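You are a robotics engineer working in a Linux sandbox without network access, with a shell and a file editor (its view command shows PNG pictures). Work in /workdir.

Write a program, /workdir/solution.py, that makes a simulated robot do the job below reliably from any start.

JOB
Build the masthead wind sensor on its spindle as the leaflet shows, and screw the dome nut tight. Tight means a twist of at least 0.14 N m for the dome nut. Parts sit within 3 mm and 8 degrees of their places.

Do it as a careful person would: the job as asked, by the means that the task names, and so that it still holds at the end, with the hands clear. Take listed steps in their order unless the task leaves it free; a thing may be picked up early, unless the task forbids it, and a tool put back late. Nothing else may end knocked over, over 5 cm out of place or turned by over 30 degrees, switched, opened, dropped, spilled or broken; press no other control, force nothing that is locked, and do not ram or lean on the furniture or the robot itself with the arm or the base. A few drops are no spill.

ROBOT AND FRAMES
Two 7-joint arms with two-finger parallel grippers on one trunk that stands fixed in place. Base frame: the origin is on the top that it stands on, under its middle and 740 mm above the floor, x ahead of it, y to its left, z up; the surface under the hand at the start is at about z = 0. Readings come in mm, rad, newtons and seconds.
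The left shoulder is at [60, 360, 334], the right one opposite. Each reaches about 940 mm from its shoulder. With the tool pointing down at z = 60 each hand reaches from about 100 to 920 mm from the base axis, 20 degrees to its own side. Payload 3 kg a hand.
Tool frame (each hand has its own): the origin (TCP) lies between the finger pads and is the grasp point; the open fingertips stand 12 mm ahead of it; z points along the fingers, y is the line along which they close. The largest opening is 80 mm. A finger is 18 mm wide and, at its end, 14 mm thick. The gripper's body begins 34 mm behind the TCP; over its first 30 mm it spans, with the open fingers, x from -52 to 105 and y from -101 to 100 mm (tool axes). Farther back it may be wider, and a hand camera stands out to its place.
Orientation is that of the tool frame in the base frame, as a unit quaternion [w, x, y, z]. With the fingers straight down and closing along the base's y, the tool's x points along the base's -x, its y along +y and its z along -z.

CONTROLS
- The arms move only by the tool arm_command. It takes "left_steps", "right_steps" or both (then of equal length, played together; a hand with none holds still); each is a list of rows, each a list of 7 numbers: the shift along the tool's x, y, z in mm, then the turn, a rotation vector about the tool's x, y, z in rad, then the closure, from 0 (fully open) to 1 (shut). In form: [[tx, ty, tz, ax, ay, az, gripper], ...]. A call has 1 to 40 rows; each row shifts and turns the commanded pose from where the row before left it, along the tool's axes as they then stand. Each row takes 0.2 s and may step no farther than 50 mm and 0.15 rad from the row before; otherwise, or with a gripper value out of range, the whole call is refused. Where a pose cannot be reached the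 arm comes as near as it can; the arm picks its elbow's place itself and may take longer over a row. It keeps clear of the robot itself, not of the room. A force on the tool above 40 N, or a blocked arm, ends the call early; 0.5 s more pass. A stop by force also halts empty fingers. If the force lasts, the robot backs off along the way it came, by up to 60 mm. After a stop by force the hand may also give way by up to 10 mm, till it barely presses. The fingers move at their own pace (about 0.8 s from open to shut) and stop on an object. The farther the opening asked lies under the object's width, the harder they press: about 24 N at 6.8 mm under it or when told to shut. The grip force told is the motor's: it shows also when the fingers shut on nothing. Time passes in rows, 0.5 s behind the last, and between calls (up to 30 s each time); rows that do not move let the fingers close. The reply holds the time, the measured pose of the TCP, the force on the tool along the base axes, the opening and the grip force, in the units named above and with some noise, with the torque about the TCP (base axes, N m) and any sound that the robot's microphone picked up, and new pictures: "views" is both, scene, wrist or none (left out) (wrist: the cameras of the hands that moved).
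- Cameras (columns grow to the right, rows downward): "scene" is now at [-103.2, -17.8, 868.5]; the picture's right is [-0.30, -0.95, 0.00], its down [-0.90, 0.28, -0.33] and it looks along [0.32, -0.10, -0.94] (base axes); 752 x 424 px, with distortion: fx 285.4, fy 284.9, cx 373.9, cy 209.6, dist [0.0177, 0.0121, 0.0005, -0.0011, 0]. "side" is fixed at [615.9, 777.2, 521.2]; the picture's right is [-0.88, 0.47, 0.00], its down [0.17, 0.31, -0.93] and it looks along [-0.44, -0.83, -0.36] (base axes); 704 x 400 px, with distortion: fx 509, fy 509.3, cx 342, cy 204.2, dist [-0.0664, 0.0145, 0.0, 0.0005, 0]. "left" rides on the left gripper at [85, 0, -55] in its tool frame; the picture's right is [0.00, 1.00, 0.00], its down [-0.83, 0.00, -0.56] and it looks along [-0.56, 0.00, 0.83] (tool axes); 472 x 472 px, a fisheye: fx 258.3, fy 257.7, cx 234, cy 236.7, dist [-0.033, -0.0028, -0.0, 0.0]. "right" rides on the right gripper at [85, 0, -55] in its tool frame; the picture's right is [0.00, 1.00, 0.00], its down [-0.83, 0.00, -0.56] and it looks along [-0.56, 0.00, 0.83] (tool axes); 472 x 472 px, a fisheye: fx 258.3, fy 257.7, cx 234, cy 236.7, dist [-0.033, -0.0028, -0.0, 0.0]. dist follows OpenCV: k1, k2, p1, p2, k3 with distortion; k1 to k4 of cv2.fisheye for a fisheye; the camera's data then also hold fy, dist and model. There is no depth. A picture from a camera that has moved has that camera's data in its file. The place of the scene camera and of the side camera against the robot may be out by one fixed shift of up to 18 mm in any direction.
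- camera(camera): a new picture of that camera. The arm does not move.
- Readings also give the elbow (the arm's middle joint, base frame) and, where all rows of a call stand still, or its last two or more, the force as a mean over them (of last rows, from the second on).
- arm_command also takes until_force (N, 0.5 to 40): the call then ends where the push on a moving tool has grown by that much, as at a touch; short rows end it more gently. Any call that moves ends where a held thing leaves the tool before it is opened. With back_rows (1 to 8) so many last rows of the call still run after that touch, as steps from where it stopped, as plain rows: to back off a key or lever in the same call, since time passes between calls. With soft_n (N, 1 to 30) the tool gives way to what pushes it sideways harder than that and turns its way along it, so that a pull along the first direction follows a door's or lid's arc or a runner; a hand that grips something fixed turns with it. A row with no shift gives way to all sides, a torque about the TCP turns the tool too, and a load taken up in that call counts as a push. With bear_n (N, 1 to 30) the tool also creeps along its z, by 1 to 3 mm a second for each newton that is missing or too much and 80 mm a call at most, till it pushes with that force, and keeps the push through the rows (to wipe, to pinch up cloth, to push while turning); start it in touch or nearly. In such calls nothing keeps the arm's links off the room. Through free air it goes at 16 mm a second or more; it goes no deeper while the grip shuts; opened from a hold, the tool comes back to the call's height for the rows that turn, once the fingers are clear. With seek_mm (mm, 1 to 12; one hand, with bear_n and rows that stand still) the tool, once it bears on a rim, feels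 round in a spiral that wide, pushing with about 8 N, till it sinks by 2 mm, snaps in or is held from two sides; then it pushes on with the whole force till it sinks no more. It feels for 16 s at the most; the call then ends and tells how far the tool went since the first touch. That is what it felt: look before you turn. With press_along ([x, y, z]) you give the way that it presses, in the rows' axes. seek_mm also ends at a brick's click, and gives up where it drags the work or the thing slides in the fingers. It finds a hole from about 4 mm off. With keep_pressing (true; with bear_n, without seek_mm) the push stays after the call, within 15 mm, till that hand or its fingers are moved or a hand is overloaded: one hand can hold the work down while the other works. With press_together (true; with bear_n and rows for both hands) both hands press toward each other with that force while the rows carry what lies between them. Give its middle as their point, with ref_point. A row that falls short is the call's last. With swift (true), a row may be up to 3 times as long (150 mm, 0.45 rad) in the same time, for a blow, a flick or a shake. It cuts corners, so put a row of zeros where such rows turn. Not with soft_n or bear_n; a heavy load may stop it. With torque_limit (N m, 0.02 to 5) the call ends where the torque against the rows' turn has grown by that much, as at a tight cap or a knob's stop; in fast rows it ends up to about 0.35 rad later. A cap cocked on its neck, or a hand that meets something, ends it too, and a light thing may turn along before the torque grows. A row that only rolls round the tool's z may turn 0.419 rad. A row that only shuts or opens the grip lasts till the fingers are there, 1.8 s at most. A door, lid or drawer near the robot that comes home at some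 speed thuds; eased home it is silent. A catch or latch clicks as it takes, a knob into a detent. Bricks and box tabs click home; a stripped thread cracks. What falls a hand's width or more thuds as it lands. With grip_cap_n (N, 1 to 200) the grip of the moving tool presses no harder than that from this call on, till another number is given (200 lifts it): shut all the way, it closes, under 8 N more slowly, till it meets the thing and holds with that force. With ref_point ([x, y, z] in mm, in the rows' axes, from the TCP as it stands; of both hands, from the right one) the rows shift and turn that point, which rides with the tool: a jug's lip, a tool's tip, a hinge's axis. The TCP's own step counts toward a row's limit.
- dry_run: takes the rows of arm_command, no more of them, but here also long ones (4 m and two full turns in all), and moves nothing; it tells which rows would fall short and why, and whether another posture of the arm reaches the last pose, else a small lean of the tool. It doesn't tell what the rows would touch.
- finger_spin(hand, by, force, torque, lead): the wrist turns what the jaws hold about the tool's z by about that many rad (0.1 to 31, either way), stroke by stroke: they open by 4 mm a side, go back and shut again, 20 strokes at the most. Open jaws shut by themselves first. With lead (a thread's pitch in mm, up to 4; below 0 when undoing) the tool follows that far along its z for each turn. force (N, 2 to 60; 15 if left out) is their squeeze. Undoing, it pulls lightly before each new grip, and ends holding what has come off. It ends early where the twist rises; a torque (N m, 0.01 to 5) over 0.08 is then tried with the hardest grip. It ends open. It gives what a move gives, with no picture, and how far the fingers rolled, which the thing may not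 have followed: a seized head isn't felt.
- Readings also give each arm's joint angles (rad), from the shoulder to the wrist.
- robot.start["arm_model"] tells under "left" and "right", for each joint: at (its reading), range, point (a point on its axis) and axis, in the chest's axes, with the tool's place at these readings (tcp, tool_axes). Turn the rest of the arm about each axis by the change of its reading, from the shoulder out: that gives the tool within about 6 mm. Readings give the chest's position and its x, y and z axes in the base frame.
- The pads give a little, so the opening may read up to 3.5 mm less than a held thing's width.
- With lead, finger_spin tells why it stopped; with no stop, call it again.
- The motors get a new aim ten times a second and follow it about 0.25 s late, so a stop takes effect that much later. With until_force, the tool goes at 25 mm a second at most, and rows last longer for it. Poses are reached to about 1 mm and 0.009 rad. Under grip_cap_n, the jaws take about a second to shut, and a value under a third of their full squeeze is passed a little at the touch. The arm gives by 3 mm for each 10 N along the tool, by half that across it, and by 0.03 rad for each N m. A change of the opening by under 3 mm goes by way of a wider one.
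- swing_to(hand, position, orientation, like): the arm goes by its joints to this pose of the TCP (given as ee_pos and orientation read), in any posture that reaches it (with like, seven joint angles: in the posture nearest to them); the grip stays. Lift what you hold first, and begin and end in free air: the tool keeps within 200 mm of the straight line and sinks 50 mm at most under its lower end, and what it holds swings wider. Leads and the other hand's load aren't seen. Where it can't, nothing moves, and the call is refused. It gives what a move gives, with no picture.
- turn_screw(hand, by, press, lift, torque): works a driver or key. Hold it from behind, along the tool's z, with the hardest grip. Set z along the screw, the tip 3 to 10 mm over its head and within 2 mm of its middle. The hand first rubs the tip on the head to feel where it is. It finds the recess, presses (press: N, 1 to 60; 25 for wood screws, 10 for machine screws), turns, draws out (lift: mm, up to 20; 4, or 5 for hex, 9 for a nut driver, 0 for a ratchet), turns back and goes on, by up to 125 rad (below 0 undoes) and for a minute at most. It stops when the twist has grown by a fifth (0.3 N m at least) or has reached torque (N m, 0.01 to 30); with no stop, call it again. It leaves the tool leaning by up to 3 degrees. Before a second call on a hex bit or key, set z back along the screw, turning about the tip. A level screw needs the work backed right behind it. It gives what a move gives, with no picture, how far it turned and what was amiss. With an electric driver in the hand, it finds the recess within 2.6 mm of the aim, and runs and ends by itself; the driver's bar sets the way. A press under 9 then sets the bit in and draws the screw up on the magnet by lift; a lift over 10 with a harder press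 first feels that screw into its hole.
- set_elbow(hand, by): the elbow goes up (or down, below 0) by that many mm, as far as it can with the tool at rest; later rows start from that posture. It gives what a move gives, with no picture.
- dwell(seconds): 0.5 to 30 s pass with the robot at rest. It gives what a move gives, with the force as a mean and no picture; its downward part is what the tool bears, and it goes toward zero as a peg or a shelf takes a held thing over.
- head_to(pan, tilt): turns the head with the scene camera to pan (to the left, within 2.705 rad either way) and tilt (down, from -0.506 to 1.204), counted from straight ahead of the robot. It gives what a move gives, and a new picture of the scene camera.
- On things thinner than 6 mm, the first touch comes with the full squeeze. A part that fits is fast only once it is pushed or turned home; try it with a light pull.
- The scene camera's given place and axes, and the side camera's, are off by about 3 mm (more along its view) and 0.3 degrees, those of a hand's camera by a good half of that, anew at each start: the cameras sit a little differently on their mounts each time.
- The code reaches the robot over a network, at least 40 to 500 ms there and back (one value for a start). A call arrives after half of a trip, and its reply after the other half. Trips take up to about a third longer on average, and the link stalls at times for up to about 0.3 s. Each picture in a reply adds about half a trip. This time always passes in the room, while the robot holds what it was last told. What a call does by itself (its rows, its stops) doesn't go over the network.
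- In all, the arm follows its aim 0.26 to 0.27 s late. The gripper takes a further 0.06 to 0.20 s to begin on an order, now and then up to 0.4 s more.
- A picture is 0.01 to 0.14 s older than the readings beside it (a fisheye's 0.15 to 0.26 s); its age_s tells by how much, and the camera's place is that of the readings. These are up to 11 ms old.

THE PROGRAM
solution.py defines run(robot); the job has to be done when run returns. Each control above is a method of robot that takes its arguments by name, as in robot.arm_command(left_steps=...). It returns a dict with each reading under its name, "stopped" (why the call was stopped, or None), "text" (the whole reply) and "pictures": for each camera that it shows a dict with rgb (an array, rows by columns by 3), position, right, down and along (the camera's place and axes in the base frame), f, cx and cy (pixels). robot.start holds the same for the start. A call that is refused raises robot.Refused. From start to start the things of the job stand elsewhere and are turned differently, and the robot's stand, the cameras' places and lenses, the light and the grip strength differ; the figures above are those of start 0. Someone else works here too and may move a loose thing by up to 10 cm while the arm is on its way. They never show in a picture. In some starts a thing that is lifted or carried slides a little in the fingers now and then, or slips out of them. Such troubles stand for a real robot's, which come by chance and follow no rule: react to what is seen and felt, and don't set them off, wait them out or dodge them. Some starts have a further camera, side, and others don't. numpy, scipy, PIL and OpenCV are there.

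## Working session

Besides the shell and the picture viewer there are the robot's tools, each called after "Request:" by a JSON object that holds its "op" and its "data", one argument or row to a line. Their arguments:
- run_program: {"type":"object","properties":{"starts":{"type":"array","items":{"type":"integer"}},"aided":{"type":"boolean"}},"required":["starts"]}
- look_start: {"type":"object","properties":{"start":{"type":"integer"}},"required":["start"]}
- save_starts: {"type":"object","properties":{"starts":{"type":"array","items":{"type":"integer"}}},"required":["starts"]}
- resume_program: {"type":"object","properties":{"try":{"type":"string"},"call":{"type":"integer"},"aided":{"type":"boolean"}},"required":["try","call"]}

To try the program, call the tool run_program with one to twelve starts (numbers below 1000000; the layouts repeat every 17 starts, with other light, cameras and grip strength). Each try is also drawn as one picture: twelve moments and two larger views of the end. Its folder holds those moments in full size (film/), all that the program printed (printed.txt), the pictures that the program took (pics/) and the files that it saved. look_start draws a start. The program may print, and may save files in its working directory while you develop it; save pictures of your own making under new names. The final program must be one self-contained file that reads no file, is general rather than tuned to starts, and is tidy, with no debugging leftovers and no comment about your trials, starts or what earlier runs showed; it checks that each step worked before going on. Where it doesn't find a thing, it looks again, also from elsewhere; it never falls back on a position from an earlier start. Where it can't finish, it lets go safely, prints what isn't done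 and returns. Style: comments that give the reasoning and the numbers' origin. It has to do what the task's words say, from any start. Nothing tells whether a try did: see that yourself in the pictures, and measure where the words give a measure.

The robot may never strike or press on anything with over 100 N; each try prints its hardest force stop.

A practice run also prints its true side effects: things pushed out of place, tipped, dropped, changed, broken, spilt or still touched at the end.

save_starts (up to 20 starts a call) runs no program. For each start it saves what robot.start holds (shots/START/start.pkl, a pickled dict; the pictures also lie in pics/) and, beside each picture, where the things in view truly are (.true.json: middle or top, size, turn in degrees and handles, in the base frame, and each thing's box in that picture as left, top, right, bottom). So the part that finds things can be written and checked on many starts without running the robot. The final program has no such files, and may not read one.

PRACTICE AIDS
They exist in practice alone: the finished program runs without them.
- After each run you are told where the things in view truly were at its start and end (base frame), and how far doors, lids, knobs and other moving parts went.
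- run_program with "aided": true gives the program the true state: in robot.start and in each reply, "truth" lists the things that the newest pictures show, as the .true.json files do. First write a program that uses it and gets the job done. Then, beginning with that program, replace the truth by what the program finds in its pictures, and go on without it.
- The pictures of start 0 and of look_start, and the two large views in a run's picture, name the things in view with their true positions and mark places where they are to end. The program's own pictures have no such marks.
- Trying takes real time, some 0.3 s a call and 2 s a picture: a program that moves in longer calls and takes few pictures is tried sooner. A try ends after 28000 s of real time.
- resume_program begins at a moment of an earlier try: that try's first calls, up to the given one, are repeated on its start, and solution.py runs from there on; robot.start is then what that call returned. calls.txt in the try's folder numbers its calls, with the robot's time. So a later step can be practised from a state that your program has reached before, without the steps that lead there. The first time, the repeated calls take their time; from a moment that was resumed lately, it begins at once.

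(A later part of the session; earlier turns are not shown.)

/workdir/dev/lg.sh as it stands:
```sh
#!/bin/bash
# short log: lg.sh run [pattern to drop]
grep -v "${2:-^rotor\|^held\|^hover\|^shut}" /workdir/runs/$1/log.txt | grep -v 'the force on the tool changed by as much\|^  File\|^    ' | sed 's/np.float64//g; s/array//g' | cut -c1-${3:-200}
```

```bash
cd /workdir && dev/lg.sh 028_start42 '^rotor vane' 220 | head -90
```

```text
hover cup arm 2 right d=[-0.47 -0.11  0.1 ] r=[ 0.1 -0.3 -0.5] 0.69
shut right cup arm 2 37.4 38.0
held cup arm 2 2 d=[-0.15  0.24 -0.92] r=[-2.1 -0.3 -1.3] 0.72
shut left cup arm 2 7.0 7.4
held cup arm 2 2 d=[-0.66 -0.    0.09] r=[-0.   1.2 -0. ] 0.67
rotor cup hub d=[ 0.15 -0.04  0.04] r=[ 0.1  0.1 -0.2] 59.8 0.68
== checkpoint lined at call 388 clock 758.9
TRIAL 0 0 soft: touch [ 0.   0.4 10.1] F [-0.6  0.7 -0.2] -> [-0.3  0.3 -0.9] F [-1.5  0.7  5.2] turn 0.3 None
held cup arm 2 2 d=[ 0.12 -0.    0.12] r=[-0.   0.3 -0. ] 0.65
rotor cup hub d=[-0.12  0.12 -0.03] r=[ 0.1 -0.   1.5] 61.3 0.68
   [398] arm_command stopped: stopped in row 4 (left hand): it sank and bears again, or is held from two sides; the commanded pose is now the measured one
TRIAL 0 0 seek: touch [-0.1 -0.8  9.5] F [-0.7  0.6 -1. ] -> [-1.4 -1.3 -0.8] F [1.3 0.4 0.9] turn 1.1 stopped in row 4 (left hand): it sank and bears again, or is held from two sides; the commanded pose is now the measu
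held cup arm 2 2 d=[ 0.24 -0.   -0.1 ] r=[-0.   0.2 -0. ] 0.66
rotor cup hub d=[0.23 0.51 0.02] r=[-0.1 -0.  -3.9] 57.4 0.68
TRIAL 1 0 soft: touch [ 0.1  0.8 -0.7] F [-0.8  0.1  0.3]
held cup arm 2 2 d=[-0.38 -0.   -0.47] r=[-0.  -1.3 -0. ] 0.67
rotor cup hub d=[-0.01 -0.34 -0.22] r=[-0.1  0.1  2. ] 59.4 0.68
   [411] arm_command stopped: stopped in row 4 (left hand): it sank and bears again, or is held from two sides; the commanded pose is now the measured one
TRIAL 1 0 seek: touch [ 0.2 -0.8 10.9] F [-1.6  0.4  0.9] -> [-0.6 -0.5 -0.6] F [ 1.1  0.2 -0.1] turn 0.3 stopped in row 4 (left hand): it sank and bears again, or is held from two sides; the commanded pose is now the me
held cup arm 2 2 d=[ 0.15 -0.    0.45] r=[-0.   0.8 -0. ] 0.67
rotor cup hub d=[-0.17 -0.06  0.08] r=[ 0.1 -0.  -0.7] 58.6 0.69
TRIAL -1 0 soft: touch [-0.8 -0.1 -0.7] F [-0.5 -0.3  0.7]
held cup arm 2 2 d=[-0.11 -0.    0.15] r=[-0.  0. -0.] 0.64
rotor cup hub d=[ 0.25 -0.26 -0.01] r=[-0.2  0.   0.8] 59.4 0.69
TRIAL -1 0 seek: touch [-0.4  1.1 -1. ] F [ 1.  -0.6  0.8]
held cup arm 2 2 d=[-0.09 -0.   -0.83] r=[-0.  -1.3 -0. ] 0.62
rotor cup hub d=[-0.29  0.2  -0.03] r=[ 0.1 -0.1  2. ] 61.4 0.7
TRIAL 0 1 soft: touch [-1.2  0.6  0.2] F [-0.8 -0.1  1. ]
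held cup arm 2 2 d=[ 0.01 -0.    0.68] r=[-0.   0.9 -0. ] 0.65
rotor cup hub d=[ 0.08 -0.15 -0.15] r=[ 0. -0.  2.] 63.4 0.7
   [436] arm_command stopped: stopped in row 4 (left hand): it sank and bears again, or is held from two sides; the commanded pose is now the measured one
TRIAL 0 1 seek: touch [ 0.4  0.1 11.1] F [-0.9  1.2  0.5] -> [-1.8 -0.6 -0.4] F [ 0.1 -0.5  1.2] turn 0.1 stopped in row 4 (left hand): it sank and bears again, or is held from two sides; the commanded pose is now the me
held cup arm 2 2 d=[ 0.07 -0.   -0.06] r=[-0.   0.1 -0. ] 0.64
rotor cup hub d=[0.05 0.2  0.14] r=[ 0.1 -0.  -0.9] 62.6 0.7
TRIAL 0 -1 soft: touch [-0.7 -1.1 -0.6] F [-0.3  0.6  0.7]
held cup arm 2 2 d=[ 0.06 -0.   -2.41] r=[-0.  -3.5 -0. ] 0.65
rotor cup hub d=[-0.2   0.11 -0.58] r=[  -0.1    0.2 -156. ] -93.4 0.27
   [449] arm_command stopped: stopped in row 4 (left hand): it sank and bears again, or is held from two sides; the commanded pose is now the measured one
TRIAL 0 -1 seek: touch [ 0.4 -1.2 43.7] F [-0.3 -1.   0.8] -> [-1.4 -0.5  1.8] F [-0.5 -0.3  0.1] turn 0.6 stopped in row 4 (left hand): it sank and bears again, or is held from two sides; the commanded pose is now the m
held cup arm 2 2 d=[ 0.02 -0.    2.22] r=[-0.  3. -0.] 0.65
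rotor cup hub d=[-0.   -0.11  0.33] r=[ 0.1 -0.1  1.3] 63.9 0.7
TRIAL 2 0 soft: touch [ 2.2  1.1 13.4] F [ 0.4 -0.3  0.8] -> [ 2.1  1.3 13.1] F [-0.5 -0.1  4.7] turn 0.2 None
held cup arm 2 2 d=[ 0.04 -0.    0.07] r=[-0.   0.2 -0. ] 0.66
rotor cup hub d=[0.13 0.16 0.  ] r=[-0.1  0.   0.5] 64.3 0.7
   [463] arm_command stopped: stopped in row 4 (left hand): it sank and bears again, or is held from two sides; the commanded pose is now the measured one
TRIAL 2 0 seek: touch [ 2.8 -0.1 13.2] F [ 0.1 -0.7  1.5] -> [-0.3  0.  -0.6] F [-0.1 -0.5 -0.1] turn 0.6 stopped in row 4 (left hand): it sank and bears again, or is held from two sides; the commanded pose is now the me
held cup arm 2 2 d=[-0.3  -0.    0.05] r=[-0.  -0.3 -0. ] 0.65
rotor cup hub d=[-0.25 -0.03 -0.3 ] r=[0.  0.1 1.1] 65.4 0.71
TRIAL 0 2 soft: touch [-1.1  1.6 10.7] F [-0.4 -1.6  0.1] -> [-0.9  1.2 -0.6] F [-1.2  0.   3.8] turn 0.6 None
held cup arm 2 2 d=[ 0.09 -0.    0.  ] r=[-0.   0.1 -0. ] 0.63
rotor cup hub d=[ 0.08 -0.1  -0.08] r=[ 0.  -0.1  4.6] 70.0 0.71
   [477] arm_command stopped: stopped in row 4 (left hand): it sank and bears again, or is held from two sides; the commanded pose is now the measured one
TRIAL 0 2 seek: touch [ 0.5  2.  11.7] F [-0.4  0.6  0.2] -> [-0.4  0.2 -0.7] F [ 0.7  0.4 -0. ] turn 1.0 stopped in row 4 (left hand): it sank and bears again, or is held from two sides; the commanded pose is now the me
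held cup arm 2 2 d=[-0.19 -0.    0.04] r=[-0.  -0.3 -0. ] 0.64
rotor cup hub d=[-0.08 -0.04  0.01] r=[-0.1  0.   2.5] 72.6 0.72
TRIAL 1.5 -1.5 soft: touch [-0.5 -1.2 12. ] F [-4.   2.2 -0.1] -> [-0.6 -0.8 -0.6] F [-0.6  0.1  4.8] turn 0.4 None
held cup arm 2 2 d=[ 0.19 -0.   -0.2 ] r=[-0.  -0.1 -0. ] 0.66
rotor cup hub d=[0.17 0.27 0.4 ] r=[0.2 0.  2.7] 75.3 0.71
   [491] arm_command stopped: stopped in row 4 (left hand): it sank and bears again, or is held from two sides; the commanded pose is now the measured one
TRIAL 1.5 -1.5 seek: touch [-0.2 -0.9 10.8] F [-1.6  0.4  0.6] -> [-0.   0.1 -0.9] F [0.5 0.4 1.9] turn 2.3 stopped in row 4 (left hand): it sank and bears again, or is held from two sides; the commanded pose is now the 
held cup arm 2 2 d=[-0.17 -0.    0.08] r=[-0.  -0.3 -0. ] 0.64
rotor cup hub d=[-0.25 -0.19 -0.22] r=[-0.1 -0.   4.2] 79.5 0.72
```

```bash
cd /workdir && wc -l src/*.py && cat src/a_geom.py src/b_shapes.py
```

```text
   104 src/a_geom.py
   172 src/b_shapes.py
   262 src/c_sight.py
   372 src/d_arm.py
   241 src/e_look.py
   201 src/f_hands.py
   150 src/g_carry.py
   308 src/h_job.py
  1810 total
import collections
import functools
import heapq

import cv2
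import numpy as np
from scipy.spatial import cKDTree
from scipy.spatial.transform import Rotation

# ---------------------------------------------------------------------------------------------
# Poses: 4 x 4 matrices, in mm and rad
# ---------------------------------------------------------------------------------------------
rad, deg, norm = np.radians, np.degrees, np.linalg.norm
EX, EY, EZ = np.eye(3)


def unit(v):
    v = np.asarray(v, float)
    return v / (norm(v, axis=-1, keepdims=True) + 1e-12)


def rot(v):
    return cv2.Rodrigues(np.asarray(v, float))[0]


def rotvec(R):
    return Rotation.from_matrix(R).as_rotvec()


def pose(R, p=(0, 0, 0)):
    T = np.eye(4)
    T[:3, :3], T[:3, 3] = R, p
    return T


def shift(x, y, z):
    return pose(np.eye(3), (x, y, z))


def up(height):
    return shift(0, 0, height)


def turn(axis, degrees):
    return pose(rot(np.asarray(axis, float) * rad(degrees)))


def twist(v):
    return pose(rot(v[3:]), v[:3])


def inv(T):
    return pose(T[:3, :3].T, -T[:3, :3].T @ T[:3, 3])


def apply(T, points):
    return np.asarray(points, float) @ T[:3, :3].T + T[:3, 3]


def heading(v):
    return deg(np.arctan2(v[1], v[0]))


def wrap(a, period=360.):
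    return (a + period / 2) % period - period / 2


def angle(a, b):
    return deg(np.arccos(np.clip(unit(a) @ unit(b), -1, 1)))


def swivel(a, b):
    """The smallest turn that takes direction a to direction b."""
    return turn(unit(np.cross(a, b) + 1e-9 * EX), angle(a, b))


def apart(A, B, point=(0, 0, 0)):
    """How far a point of a thing lies apart in two poses (mm), and the angle between them (degrees)."""
    return norm(apply(A, point) - apply(B, point)), deg(norm(rotvec(A[:3, :3].T @ B[:3, :3])))


def about(point, T):
    return shift(*point) @ T @ shift(*-np.asarray(point, float))


def box_cloud(x, y, z, step):
    grid = [np.linspace(a, b, max(2, int(np.ceil((b - a) / step)) + 1)) for a, b in (x, y, z)]
    P = np.stack(np.meshgrid(*grid, indexing='ij'), -1)
    inner = np.zeros(P.shape[:3], bool)
    inner[1:-1, 1:-1, 1:-1] = True
    return P[~inner]


def tube_cloud(a, b, radius, step):
    a, b = np.asarray(a, float), np.asarray(b, float)
    R = swivel(EZ, b - a)[:3, :3]

    def ring(r):
        t = np.linspace(0, 2 * np.pi, max(4, int(np.ceil(2 * np.pi * r / step))), endpoint=False)
        return r * np.c_[np.cos(t), np.sin(t), 0 * t] @ R.T
    wall = [ring(radius) + c for c in np.linspace(a, b, int(np.ceil(norm(b - a) / step)) + 1)]
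    return np.vstack(wall + [ring(r) + c for r in np.arange(radius - step, 0, -step) for c in (a, b)])


# ---------------------------------------------------------------------------------------------
# Shapes: each thing is a few convex solids. Their edges are fitted to the pictures, and points
# on their skins are what the hands keep clear of.
# ---------------------------------------------------------------------------------------------
class Solid:
    """A convex solid lofted through rings of points. One ring alone is an outline on a face."""

    def __init__(self, rings, colour=None, crease=25):
        rings = np.asarray(rings, float)
        count, after = rings.shape[1], np.roll(rings, -1, 1)
        self.rings, self.colour, self.crease = rings, colour, crease
        self.corners, self.flat = rings.reshape(-1, 3), len(rings) == 1
        mid = self.corners.mean(0)
        cap = unit(np.cross(rings[0] - rings[0].mean(0), after[0] - rings[0].mean(0)).sum(0))
        if self.flat:
            a, b = rings[0], after[0]
            n1 = n2 = np.tile(cap, (count, 1))
            outward = unit(np.cross(b - a, cap))
        else:
            side = unit(np.cross(after[1:] - rings[:-1], rings[1:] - after[:-1]))
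            side *= np.sign(((rings[:-1] - mid) * side).sum(-1))[..., None]
            cap = cap * np.sign((rings[0, 0] - mid) @ cap)
            faces = np.concatenate([np.tile(cap, (1, count, 1)), side, np.tile(-cap, (1, count, 1))])
            a, b, n1, n2 = [np.concatenate(pair).reshape(-1, 3) for pair in (
                (rings, rings[:-1]), (after, rings[1:]), (faces[:-1], side), (faces[1:], np.roll(side, 1, 1)))]
            outward = unit(n1 + n2)
            self.normals = np.vstack([side.reshape(-1, 3), cap, -cap])
            self.offsets = (self.normals * np.vstack([rings[:-1].reshape(-1, 3), rings[0, 0], rings[-1, 0]])).sum(1)
            self.mid, self.reach = mid, norm(self.corners - mid, axis=1).max()
        # A sample every 1.5 mm is one every 3 px in a close picture.
        length = norm(b - a, axis=1)
        n = np.maximum(1, np.round(length / 1.5)).astype(int)
        i = np.repeat(np.arange(len(n)), n)
        along = (np.arange(len(i)) - np.repeat(np.cumsum(n) - n, n) + 0.5) / n[i]
        sharp = self.flat | ((n1 * n2).sum(1) < np.cos(rad(crease)))
        self.samples = (a[i] + (b - a)[i] * along[:, None], ((b - a) / n[:, None])[i], n1[i], n2[i], outward[i],
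                        sharp[i], np.full(len(i), self.flat and colour == 'hole'))

    def moved(self, T):
        return Solid(apply(T, self.rings), self.colour, self.crease)

    def hides(self, eye, points):
        hidden = np.zeros(len(points), bool)
        if self.flat:
            return hidden
        near = np.flatnonzero(norm(np.cross(unit(points - eye), self.mid - eye), axis=1) < self.reach)
        a = points[near] @ self.normals.T - self.offsets + 0.05
        b = self.normals @ eye - self.offsets + 0.05
        t = a / (a - b + 1e-12)
        enter = np.where((a > 0) & (b <= 0), t, 0).max(1, initial=0)
        leave = np.where((a <= 0) & (b > 0), t, 1).min(1, initial=1)
        hidden[near] = (enter < leave) & ~((a > 0) & (b > 0)).any(1)
        return hidden


def block(x, y, z, colour):
    return Solid([[(x[0], y[0], h), (x[1], y[0], h), (x[1], y[1], h), (x[0], y[1], h)] for h in z], colour)


def lathe(profile, colour, T=np.eye(4), sides=36, crease=25):
    a = np.arange(sides) * 2 * np.pi / sides
    return Solid(apply(T, [np.c_[r * np.cos(a), r * np.sin(a), np.full(sides, h)] for r, h in profile]), colour, crease)


class Shape:
    def __init__(self, *solids):
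        self.solids = solids
        self.points, self.step, self.n1, self.n2, self.outward, self.sharp, self.hole = [
            np.concatenate(c) for c in zip(*(s.samples for s in solids))]
        self.owner = np.concatenate([np.full(len(s.samples[0]), i) for i, s in enumerate(solids)])
        self.corners = np.vstack([s.corners for s in solids])
        self.mid = (self.corners.min(0) + self.corners.max(0)) / 2
        skin = np.vstack([self.corners, self.points])
        self.cloud = skin[np.unique(np.round(skin / 3), axis=0, return_index=True)[1]]

    def edges_seen(self, eye):
        """The samples on the contour, and on creases whose two faces both show."""
        to_eye = unit(eye - self.points)
        f1, f2 = (self.n1 * to_eye).sum(1), (self.n2 * to_eye).sum(1)
        i = np.flatnonzero(((f1 > 0) != (f2 > 0)) | (self.sharp & (f1 > 0.15) & (f2 > 0.15)))
        for k, solid in enumerate(self.solids):
            i = i[(self.owner[i] == k) | ~solid.hides(eye, self.points[i])]
        return i


# The kit's sizes, measured in close pictures. A round part has its origin in the middle of its
# underside. A pegged part has it at the root of its peg, with x along its bar and z up, so that
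# it is seated when its origin lies in the mouth of a socket.
HUB_RADIUS, HUB_DECK, HUB_HEIGHT, COLLAR_HEIGHT = 21.5, 19.7, 28.8, 16.
SOCKET_RADIUS = 13.7          # from the spindle to the middle of a socket
PEG_LENGTH = 14.
HOUSING_TOP, SPINDLE_TOP = 62., 148.
CUP_MIDDLE = np.array([42.75, 3.85, 4.1])
CUP_RADIUS = 19.


def hub_shape(sockets, colour):
    mouth = [(SOCKET_RADIUS + x, y, HUB_DECK) for x, y in ((-5.8, -4.9), (5.8, -4.9), (5.8, 4.9), (-5.8, 4.9))]
    return Shape(lathe([(HUB_RADIUS, 0), (HUB_RADIUS, HUB_DECK)], colour),
                 lathe([(7.7, HUB_DECK), (7.7, HUB_HEIGHT)], colour, sides=24),
                 lathe([(4.2, HUB_HEIGHT)], 'hole', sides=16), lathe([(4.6, 0)], 'hole', turn(EX, 180), sides=16),
                 *[Solid([apply(turn(EZ, 360 * k / sockets), mouth)], 'hole') for k in range(sockets)])


def cup_shape():
    T = shift(*CUP_MIDDLE) @ turn(EX, -90)      # the cup opens toward the part's y
    a = rad([84, 70, 56, 42, 28, 14, 0])
    return Shape(block((-4.4, 24.5), (-3.6, 3.6), (0, 7.7), 'black'), block((-4.4, 4.4), (-3.6, 3.6), (-14, 0), 'black'),
                 lathe(CUP_RADIUS * np.c_[np.cos(a), -np.sin(a)], 'black', T, sides=30), lathe([(17.3, 0)], 'hole', T))


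def nose_shape():
    bullet = [(7.2, 25.9), (7.3, 28.4), (7.2, 40.2), (4.5, 46.9), (1.7, 52.3)]
    return Shape(block((-4.4, 25.9), (-4, 4), (0, 7.2), 'grey'), block((-4.4, 4.4), (-4, 4), (-14.4, 0), 'grey'),
                 lathe(bullet, 'yellow', shift(0, 0, 3.5) @ turn(EY, 90), sides=20, crease=50))


def fin_shape():
    blade = [(70.5, -2.7), (112.2, -18.6), (120.9, -18.6), (120.9, 37), (108.5, 37), (70.5, 9)]
    return Shape(block((-4.4, 76.3), (-4, 4), (0, 7), 'orange'), block((-4.4, 4.4), (-4, 4), (-14.4, 0), 'orange'),
                 Solid([[(x, y, z) for x, z in blade] for y in (-1.2, 1.2)], 'orange'))


SHAPES = {
    'vane hub': hub_shape(2, 'grey'), 'cup hub': hub_shape(3, 'black'),
    'nose weight': nose_shape(), 'tail fin': fin_shape(), 'cup arm': cup_shape(),
    'spacer collar': Shape(lathe([(18.9, 0), (18.9, COLLAR_HEIGHT)], 'blue'), lathe([(4.2, COLLAR_HEIGHT)], 'hole', sides=16),
                           lathe([(4.2, 0)], 'hole', turn(EX, 180), sides=16)),
    'dome nut': Shape(lathe([(18.2, 0), (18.2, 12.5), (15.1, 17.9)], 'white'), lathe([(4.2, 0)], 'hole', turn(EX, 180), sides=16)),
}
ROUND = ('vane hub', 'spacer collar', 'cup hub', 'dome nut')
SOCKETS = {'vane hub': 2, 'cup hub': 3}
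BASE = Shape(Solid([[(x, y, 4.7) for x, y in ((-42, -50), (42, -50), (42, 50), (-42, 50))]]),
             lathe([(18.2, 36.5), (19.2, 37.5), (19.2, HOUSING_TOP - 1.8), (17.7, HOUSING_TOP - 0.3)], 'white', crease=60),
             lathe([(3.95, HOUSING_TOP), (3.95, SPINDLE_TOP - 1.5), (3.1, SPINDLE_TOP - 0.2)], 'grey', sides=20, crease=80))
# The two wooden racks, and the leaflet: a 420 mm wide sheet that leans back by 30 degrees on its prop.
RACKS = [Shape(block((-11, 11), (-half, half), (0, 22), 'wood')) for half in (50, 80)]
LEAFLET = Shape(Solid([[(0, y, 0), (193, y, 0), (152, y, 263)] for y in (-210, 210)], 'paper'))


def lying(shape, R):
    """The pose in which a shape, turned by R, rests on the bench with its middle over the origin."""
    return shift(*-apply(R, shape.mid)[:2], -apply(R, shape.corners)[:, 2].min()) @ R


# The ways in which each part comes to rest, the usual one first. The fin's is in its rack.
RESTS = {kind: [lying(SHAPES[kind], R) for R in turns] for kind, turns in {
    'vane hub': (turn(EX, 0), turn(EX, 180), turn(EX, 147), turn(EX, 90)),
    'cup hub': (turn(EX, 0), turn(EX, 180), turn(EX, 147), turn(EX, 90)),
    'spacer collar': (turn(EX, 0), turn(EX, 90)),
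    'dome nut': (turn(EX, 0), turn(EX, 180), turn(EX, 90)),
    'cup arm': (turn(EY, -14) @ turn(EX, 88), turn(EX, -90)),
    'nose weight': (turn(EY, 16.5), turn(EY, -6) @ turn(EX, 90), turn(EY, -6) @ turn(EX, -90)),
    'tail fin': (turn(EY, 2.3), turn(EX, 90), turn(EX, -90))}.items()}
RESTS['tail fin'][0][2, 3] = 26.7


def laid_flat(kind, T):
    """Pose T, put into the way of resting that is nearest to it."""
    mid, upright = SHAPES[kind].mid, T[2, :3]
    if kind in ROUND:       # only the slant of its axis counts
        rest = min(RESTS[kind], key=lambda R: abs(R[2, 2] - upright[2]))
        upright = np.r_[unit(upright[:2] + 1e-9) * norm(rest[2, :2]), rest[2, 2]]
    else:
        rest = min(RESTS[kind], key=lambda R: angle(R[2, :3], upright))
        upright = rest[2, :3]
    R = swivel(T[:3, :3] @ upright, EZ) @ pose(T[:3, :3])
    return shift(*apply(T, mid)[:2], apply(rest, mid)[2]) @ R @ shift(*-mid)


def socket_turns(kind, T):
    return [T @ turn(EZ, a) for a in range(0, 360 // SOCKETS[kind], 20)]
```

```bash
cd /workdir && cat src/h_job.py
```

```text
# ---------------------------------------------------------------------------------------------
# The job. The leaflet's order is that of KIT. Seen from above it has the fin to the robot's left,
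# the nose to its right, and one cup arm toward it.
# ---------------------------------------------------------------------------------------------
# Heights of the round parts' undersides. The nut first meets its thread 3 mm under the spindle's top.
SEATS = {'vane hub': HOUSING_TOP, 'spacer collar': HOUSING_TOP + HUB_HEIGHT,
         'cup hub': HOUSING_TOP + HUB_HEIGHT + COLLAR_HEIGHT, 'dome nut': SPINDLE_TOP - 3}
HUB_OF = {'nose weight': 'vane hub', 'tail fin': 'vane hub', 'cup arm': 'cup hub'}


def socket_pose(hub, k):
    """The pose of an arm in socket k, on its hub. The peg bottoms with the bar 1 mm over the deck."""
    return turn(EZ, 360 * k / SOCKETS[hub.kind]) @ shift(SOCKET_RADIUS, 0, HUB_DECK + 1)


def cheapest_grasps(stations, count):
    return list({id(s.grasp): s.grasp for s in stations}.values())[:count]


class Builder(Handler):
    def __init__(self, robot):
        super().__init__(robot)
        self.headings = {'vane hub': 90, 'cup hub': 180}        # of the fin, and of one cup arm

    # -- where things go ----------------------------------------------------------------------
    def seat_of(self, kind, yaw):
        return shift(*self.base[:2, 3], SEATS[kind]) @ turn(EZ, yaw)

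    def arms_on(self, hub):
        return [p for p in self.parts.values() if p.mounted and p.hub is hub]

    def places_for(self, part):
        """The (pose, cost) in which the part may be mounted."""
        if part.kind in SOCKETS:
            return [(self.seat_of(part.kind, self.headings[part.kind] + a), 0) for a in range(0, 360, 360 // SOCKETS[part.kind])]
        if part.kind in ROUND:
            return [(self.seat_of(part.kind, a), 0) for a in range(0, 360, 40)]
        hub = self.parts[HUB_OF[part.kind]]
        free = [hub.T @ socket_pose(hub, k) for k in set(range(SOCKETS[hub.kind])) - {p.socket for p in self.arms_on(hub)}]
        if part.kind == 'nose weight':
            free = [max(free, key=lambda T: abs(wrap(heading(T[:3, 0]) - self.headings[hub.kind])))]
        return [(T, 0) for T in free]

    def rise(self, part, place):
        """How far over its place the part is 25 mm clear of the spindle's top."""
        return SPINDLE_TOP + 25 - apply(place, part.shape.corners)[:, 2].min()

    def picks(self, part):
        return self.stations(part, grasps_of(part.kind), [(part.T, 0)])

    def plan_mount(self, part):
        picks, places = self.picks(part), self.places_for(part)
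        grasps, rise = [g for g in grasps_of(part.kind) if g.final], self.rise(part, places[0][0])
        # An upright round part can be put down and taken anew; the others may have to change hands.
        if part.kind in ROUND and part.T[2, 2] > 0.8:
            return self.carry(picks, self.stations(part, cheapest_grasps([p for p in picks if p.grasp.final], 24), places, rise))
        settings = self.stations(part, grasps, places, rise, HUB_OF.get(part.kind))
        return self.carry(picks, settings) or self.relay(picks, settings)

    def plan_aside(self, part):
        """A plan to move the part to open bench, if possible to lie there in its usual way."""
        picks, rests = self.picks(part), [(rest, k) for k, rest in enumerate(RESTS[part.kind]) if (part.kind, k) != ('tail fin', 0)]
        return self.carry(picks, self.stations(part, cheapest_grasps(picks, 8), self.spare_places(part, rests), HOVER))

    def hemmed_in(self, part):
        """Whether the arms that are mounted before this part will bar the hands' way to it."""
        earlier = KIT[:KIT.index(part.name)]
        if 'nose weight' not in earlier or norm(part.middle - self.base[:3, 3]) > 280:
            return False
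        arms = [('vane hub', kind, self.headings['vane hub'] + a + off) for kind, a in (('nose weight', 180), ('tail fin', 0)) for off in (-15, 0, 15)]
        arms += [('cup hub', 'cup arm', a) for a in range(0, 360, 30) if 'cup hub' in earlier]
        self.room.put('rotors', np.vstack([apply(self.seat_of(hub, a) @ socket_pose(self.parts[hub], 0), SHAPES[kind].cloud[::2])
                                           for hub, kind, a in arms]), 4)
        free = any(self.works(pick) for pick in self.picks(part)[:10] if pick.cost < 4)
        self.room.forget('rotors')
        return not free

    def choose_heading(self):
        """The vane turns freely. It is built as the leaflet has it, unless no hand could bring the
        long fin from its rack into a socket on that side."""
        hub, nose, fin = (self.parts[name] for name in KIT[:3])
        lie, wish = (hub.T, nose.T), self.headings['vane hub']
        for off in (0, -20, 20, -40, 40, -70, 70, 180, -110, 110, 0):
            self.headings['vane hub'] = wish + off
            for part in (hub, nose):
                self.record(part, self.places_for(part)[0][0])
            plan = self.plan_mount(fin)
            for part, T in zip((hub, nose), lie):
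                part.mounted = False
                self.set_part(part, T)
            if plan:
                break

    def record(self, part, T):
        """Note the part as mounted at pose T."""
        part.mounted = True
        self.set_part(part, T)
        if part.kind in HUB_OF:
            hub = part.hub = self.parts[HUB_OF[part.kind]]
            part.seated = inv(hub.T) @ T
            part.socket = min(range(SOCKETS[hub.kind]), key=lambda k: apart(socket_pose(hub, k), part.seated)[0])

    # -- measuring on the spindle -------------------------------------------------------------
    def measure_rotors(self, views):
        """The hubs turn freely, at any touch. Each is fitted together with the arms that it carries."""
        held = [(a.part.shape, a.T @ a.held) for a in self.arms if a.part]
        for hub in (self.parts[kind] for kind in SOCKETS if self.parts[kind].mounted):
            arms, yaw, sigma = self.arms_on(hub), heading(hub.T[:3, 0]), (0.3, 0.3, 0.5, 0.3, 0.3, 5)
            shape = Shape(*hub.shape.solids, *[solid.moved(p.seated) for p in arms for solid in p.shape.solids])
            shape.mid, blockers = hub.shape.mid, self.blockers(hub, *arms) + held
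            T, score = fit(shape, self.seat_of(hub.kind, yaw), views, sigma, COARSE + FINE, blockers)
            if score < 0.55 or not arms:
                turns = np.arange(0, 360 if arms else 360 / SOCKETS[hub.kind], 10)
                turned, better = best_fit(shape, [self.seat_of(hub.kind, yaw + a) for a in turns], views, sigma, blockers, COARSE[1:])
                if better > score + 0.03:
                    T, score = turned, better
            print('rotor', hub.name, diff(T, hub.T), round(heading(T[:3, 0]), 1), round(score, 2))  #D
            if score > SEEN:
                self.set_part(hub, T)
                for p in arms:
                    self.set_part(p, T @ p.seated)

    def observe(self, worker, path, part, T):
        """Put the other hand's camera where it sees the part's foot, at pose T, past the working hand
        and at right angles to that hand's own camera. A bar is best seen from its side."""
        point, tool = T[:3, 3], T @ inv(worker.held)
        keys = apply(T, part.shape.cloud[norm(part.shape.cloud, axis=1) < 25][::4])
        own = (tool @ CAMERA)[:3, 3] - point

        def rate(a, e, d, r):
            eye = (eye_pose(point, a, e, d, r) @ CAMERA)[:3, 3]
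            return (4 * hand_hides(tool, worker.opening, eye, keys, 2).mean() + 3 * (1 - np.sin(rad(angle(eye - point, own))))
                    + d / 80 + abs(e - 25) / 40 + 2 * (part.kind in HUB_OF) * abs(unit(eye - point) @ T[:3, 0]))
        worker.claim = np.vstack([path[::max(1, len(path) // 3)], path[-1]])
        found = self.vantage(worker.other, point, rate, (160, 210, 270, 340), ('spindle',))
        worker.claim = None
        if not found:
            raise Setback('no place to watch from')

    def check_place(self, part, place, views):
        """Fit a part that has been let go in its place. Returns its pose if it is seen there."""
        T, score = best_fit(part.shape, [place, up(5) @ place], views, (1, 1, 3, 4, 4, 4), self.blockers(part))
        print('placed', part.name, diff(T, place), round(score, 2)); snap(self, 'placed', views, [(part.shape, T)])  #D
        return T if score > SEEN else None

    # -- mounting -----------------------------------------------------------------------------
    def insert(self, part, setting):
        """Line the held part up over its place in both hands' pictures, and lower it until it bears."""
        arm, place, rise = setting.arm, setting.T, self.rise(part, setting.T)
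        hub = self.parts.get(HUB_OF.get(part.kind))
        # It is lined up 4 mm over its first contact: with the deck, or with the spindle's top.
        gap = 4 + (PEG_LENGTH if hub else SPINDLE_TOP - place[2, 3])
        self.park(arm.other)
        self.reach(arm, setting.q, setting.away @ place @ setting.grasp.T)
        path = self.stroke(arm, arm.q, place @ setting.grasp.T)
        if path is None:
            raise Setback(f'the {arm.name} arm cannot go down from this posture')
        self.observe(arm, path, part, up(gap) @ place)
        arm.exit = arm.aim

        def measure():
            nonlocal place
            views, before = self.pictures(arm, arm.other), place
            off = self.measure_held(arm, views)
            if hub:
                on_hub = inv(hub.T) @ place
                self.measure_rotors(views)
                place = min((hub.T @ turn(EZ, a) @ on_hub for a in range(0, 360, 360 // SOCKETS[hub.kind])), key=lambda T: apart(T, before)[0])
                if apart(place, setting.T)[1] > 20:
                    raise Setback(f'the {hub.name} has turned')
            return max(off[0] / 1.5, off[1] / 3, apart(place, before)[0] / 1.5)
        measure()
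        for _ in range(4):
            for _ in range(3):
                arm.exit = up(rise) @ place @ inv(arm.held)
                self.glide(arm, up(gap) @ place @ inv(arm.held), step=12)
                if measure() < 1:
                    break
            self.glide(arm, up(gap - 1) @ place @ inv(arm.held))
            # A bore rubs on the spindle with up to 5 N; over 5 N a bar begins to pivot in the fingers.
            self.move(arm, up(-3) @ place @ inv(arm.held), step=4, until_force=5 if hub or part.kind == 'dome nut' else 12)
            print('down', part.name, diff(arm.T @ arm.held, place), arm.force)  #D
            if (arm.T @ arm.held)[2, 3] - place[2, 3] < 2.5:
                return place
            self.glide(arm, up(gap + place[2, 3] - (arm.T @ arm.held)[2, 3]) @ arm.aim, step=12)
            measure()
        raise Setback(f'the {part.name} does not go into its place')

    def release(self, part, arm, place):
        self.let_go(arm)
        part.sure = False
        self.back_out(arm)
        views = self.pictures(arm, arm.other)
        self.measure_rotors(views)
        if part.kind in HUB_OF:
            place = min((T for T, _ in self.places_for(part)), key=lambda T: apart(T, place)[0])
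        T = self.check_place(part, place, views)
        if T is None:
            raise Setback(f'the {part.name} has not stayed in its place')
        self.record(part, T)

    def make_way(self, part):
        """The part can't be mounted from where it lies: move it, or the neighbour that bars the way."""
        mover, plan = part, self.plan_aside(part)
        near = [p for p in self.loose_parts() if p is not part and p.T is not None and norm(p.middle - part.middle) < 130]
        for other in sorted(near, key=lambda p: norm(p.middle - part.middle)) if plan is None else ():
            self.room.forget(other.name)
            bars = any(map(self.works, self.picks(part)[:10]))
            self.set_part(other, other.T)
            mover, plan = other, self.plan_aside(other) if bars else None
            if plan:
                break
        if plan:
            self.fetch(mover, plan)
            return self.set_down(plan.setting)
        plan = self.plan_shove(part) if part.kind != 'tail fin' else None
        if plan is None:
            raise Setback(f'no hand gets at the {part.name}')
        self.shove(part, *plan)

    def clear(self, part):
        """One step toward having the part where it can be taken up in its turn. True once it is."""
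        if not part.sure:
            self.locate(part)
        if not self.hemmed_in(part):
            return True
        self.make_way(part)
        return False

    def mount(self, part):
        """One step toward mounting the part. True once it is mounted."""
        if not part.sure:
            self.locate(part)
        plan = self.plan_mount(part)
        if plan is None:
            self.make_way(part)
            return False
        print('plan', part.name, plan.pick.arm.name, round(plan.pick.cost, 1), plan.setting.arm.name, round(plan.setting.cost, 1))  #D
        self.fetch(part, plan)
        arm, place = plan.setting.arm, self.insert(part, plan.setting)
        if part.kind == 'dome nut':
            self.robot.last and checkpoint(self, 'nut_on')  #D
            self.screw(arm, part)
        else:
            self.release(part, arm, place)
        return True

    # -- the nut ------------------------------------------------------------------------------
    def screw(self, arm, nut):
        self.park(arm.other)
        arm.part = None
        for _ in range(10):
            reply = self.note(self.robot.finger_spin(hand=arm.name, by=6.3, force=15, torque=0.2, lead=1.25), arm)
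            show(self, arm, 'spin'); print(reply['fingers rolled'], truth_of(self, 'dome nut'), truth_of(self, 'cup hub'), truth_of(self, 'vane hub'))  #D
            arm.closure = 1 - arm.opening / 80
            self.glide(arm, shift(*self.base[:2, 3], max(arm.T[2, 3], 156)) @ turn(EZ, heading(-arm.T[:3, 0])) @ DOWN)
            if reply['stopped']:
                break
        self.record(nut, self.seat_of(nut.kind, 0))

    # -- the whole job ------------------------------------------------------------------------
    def recover(self):
        """Get both hands out of tight places, and free them."""
        for arm in sorted(self.arms, key=lambda a: a.part is not None):
            arm.claim = None
            if arm.exit is not None:
                if arm.part is None:
                    self.grip(arm, max(arm.opening, min(arm.width + 2 * PLAY, 80 * (1 - arm.closure) + 2 * PLAY)))
                goal, arm.exit = arm.exit, None
                self.move(arm, goal, step=8)
        for arm in self.arms:
            if arm.part:
                self.lay_down(arm)

    def persist(self, step, *args, tries=10):
        """Repeat the step until it returns true. After a setback, things are put in order first."""
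        why = None
        for _ in range(tries):
            try:
                if why:
                    self.recover()
                    why = None
                if step(*args):
                    return
            except (Setback, self.robot.Refused) as setback:
                why = setback
                print(f'Setback: {why}.')
        raise Setback(why or 'too many steps')

    def build(self):
        self.persist(self.survey, tries=2)
        self.robot.last and checkpoint(self, 'survey')  #D
        self.prepare()
        self.assemble()

    def prepare(self):
        for name in KIT[:3]:
            if not self.parts[name].sure:
                self.persist(lambda: self.locate(self.parts[name]) or True, tries=3)
        self.choose_heading()
        for part in self.parts.values():
            self.persist(self.clear, part, tries=6)
        self.robot.last and (checkpoint(self, 'prepared'), flush('prepared'))  #D

    def assemble(self):
        for part in self.loose_parts():
            self.persist(self.mount, part)
            self.robot.last and (checkpoint(self, part.name.replace(' ', '')), flush(part.name.replace(' ', '')))  #D
```

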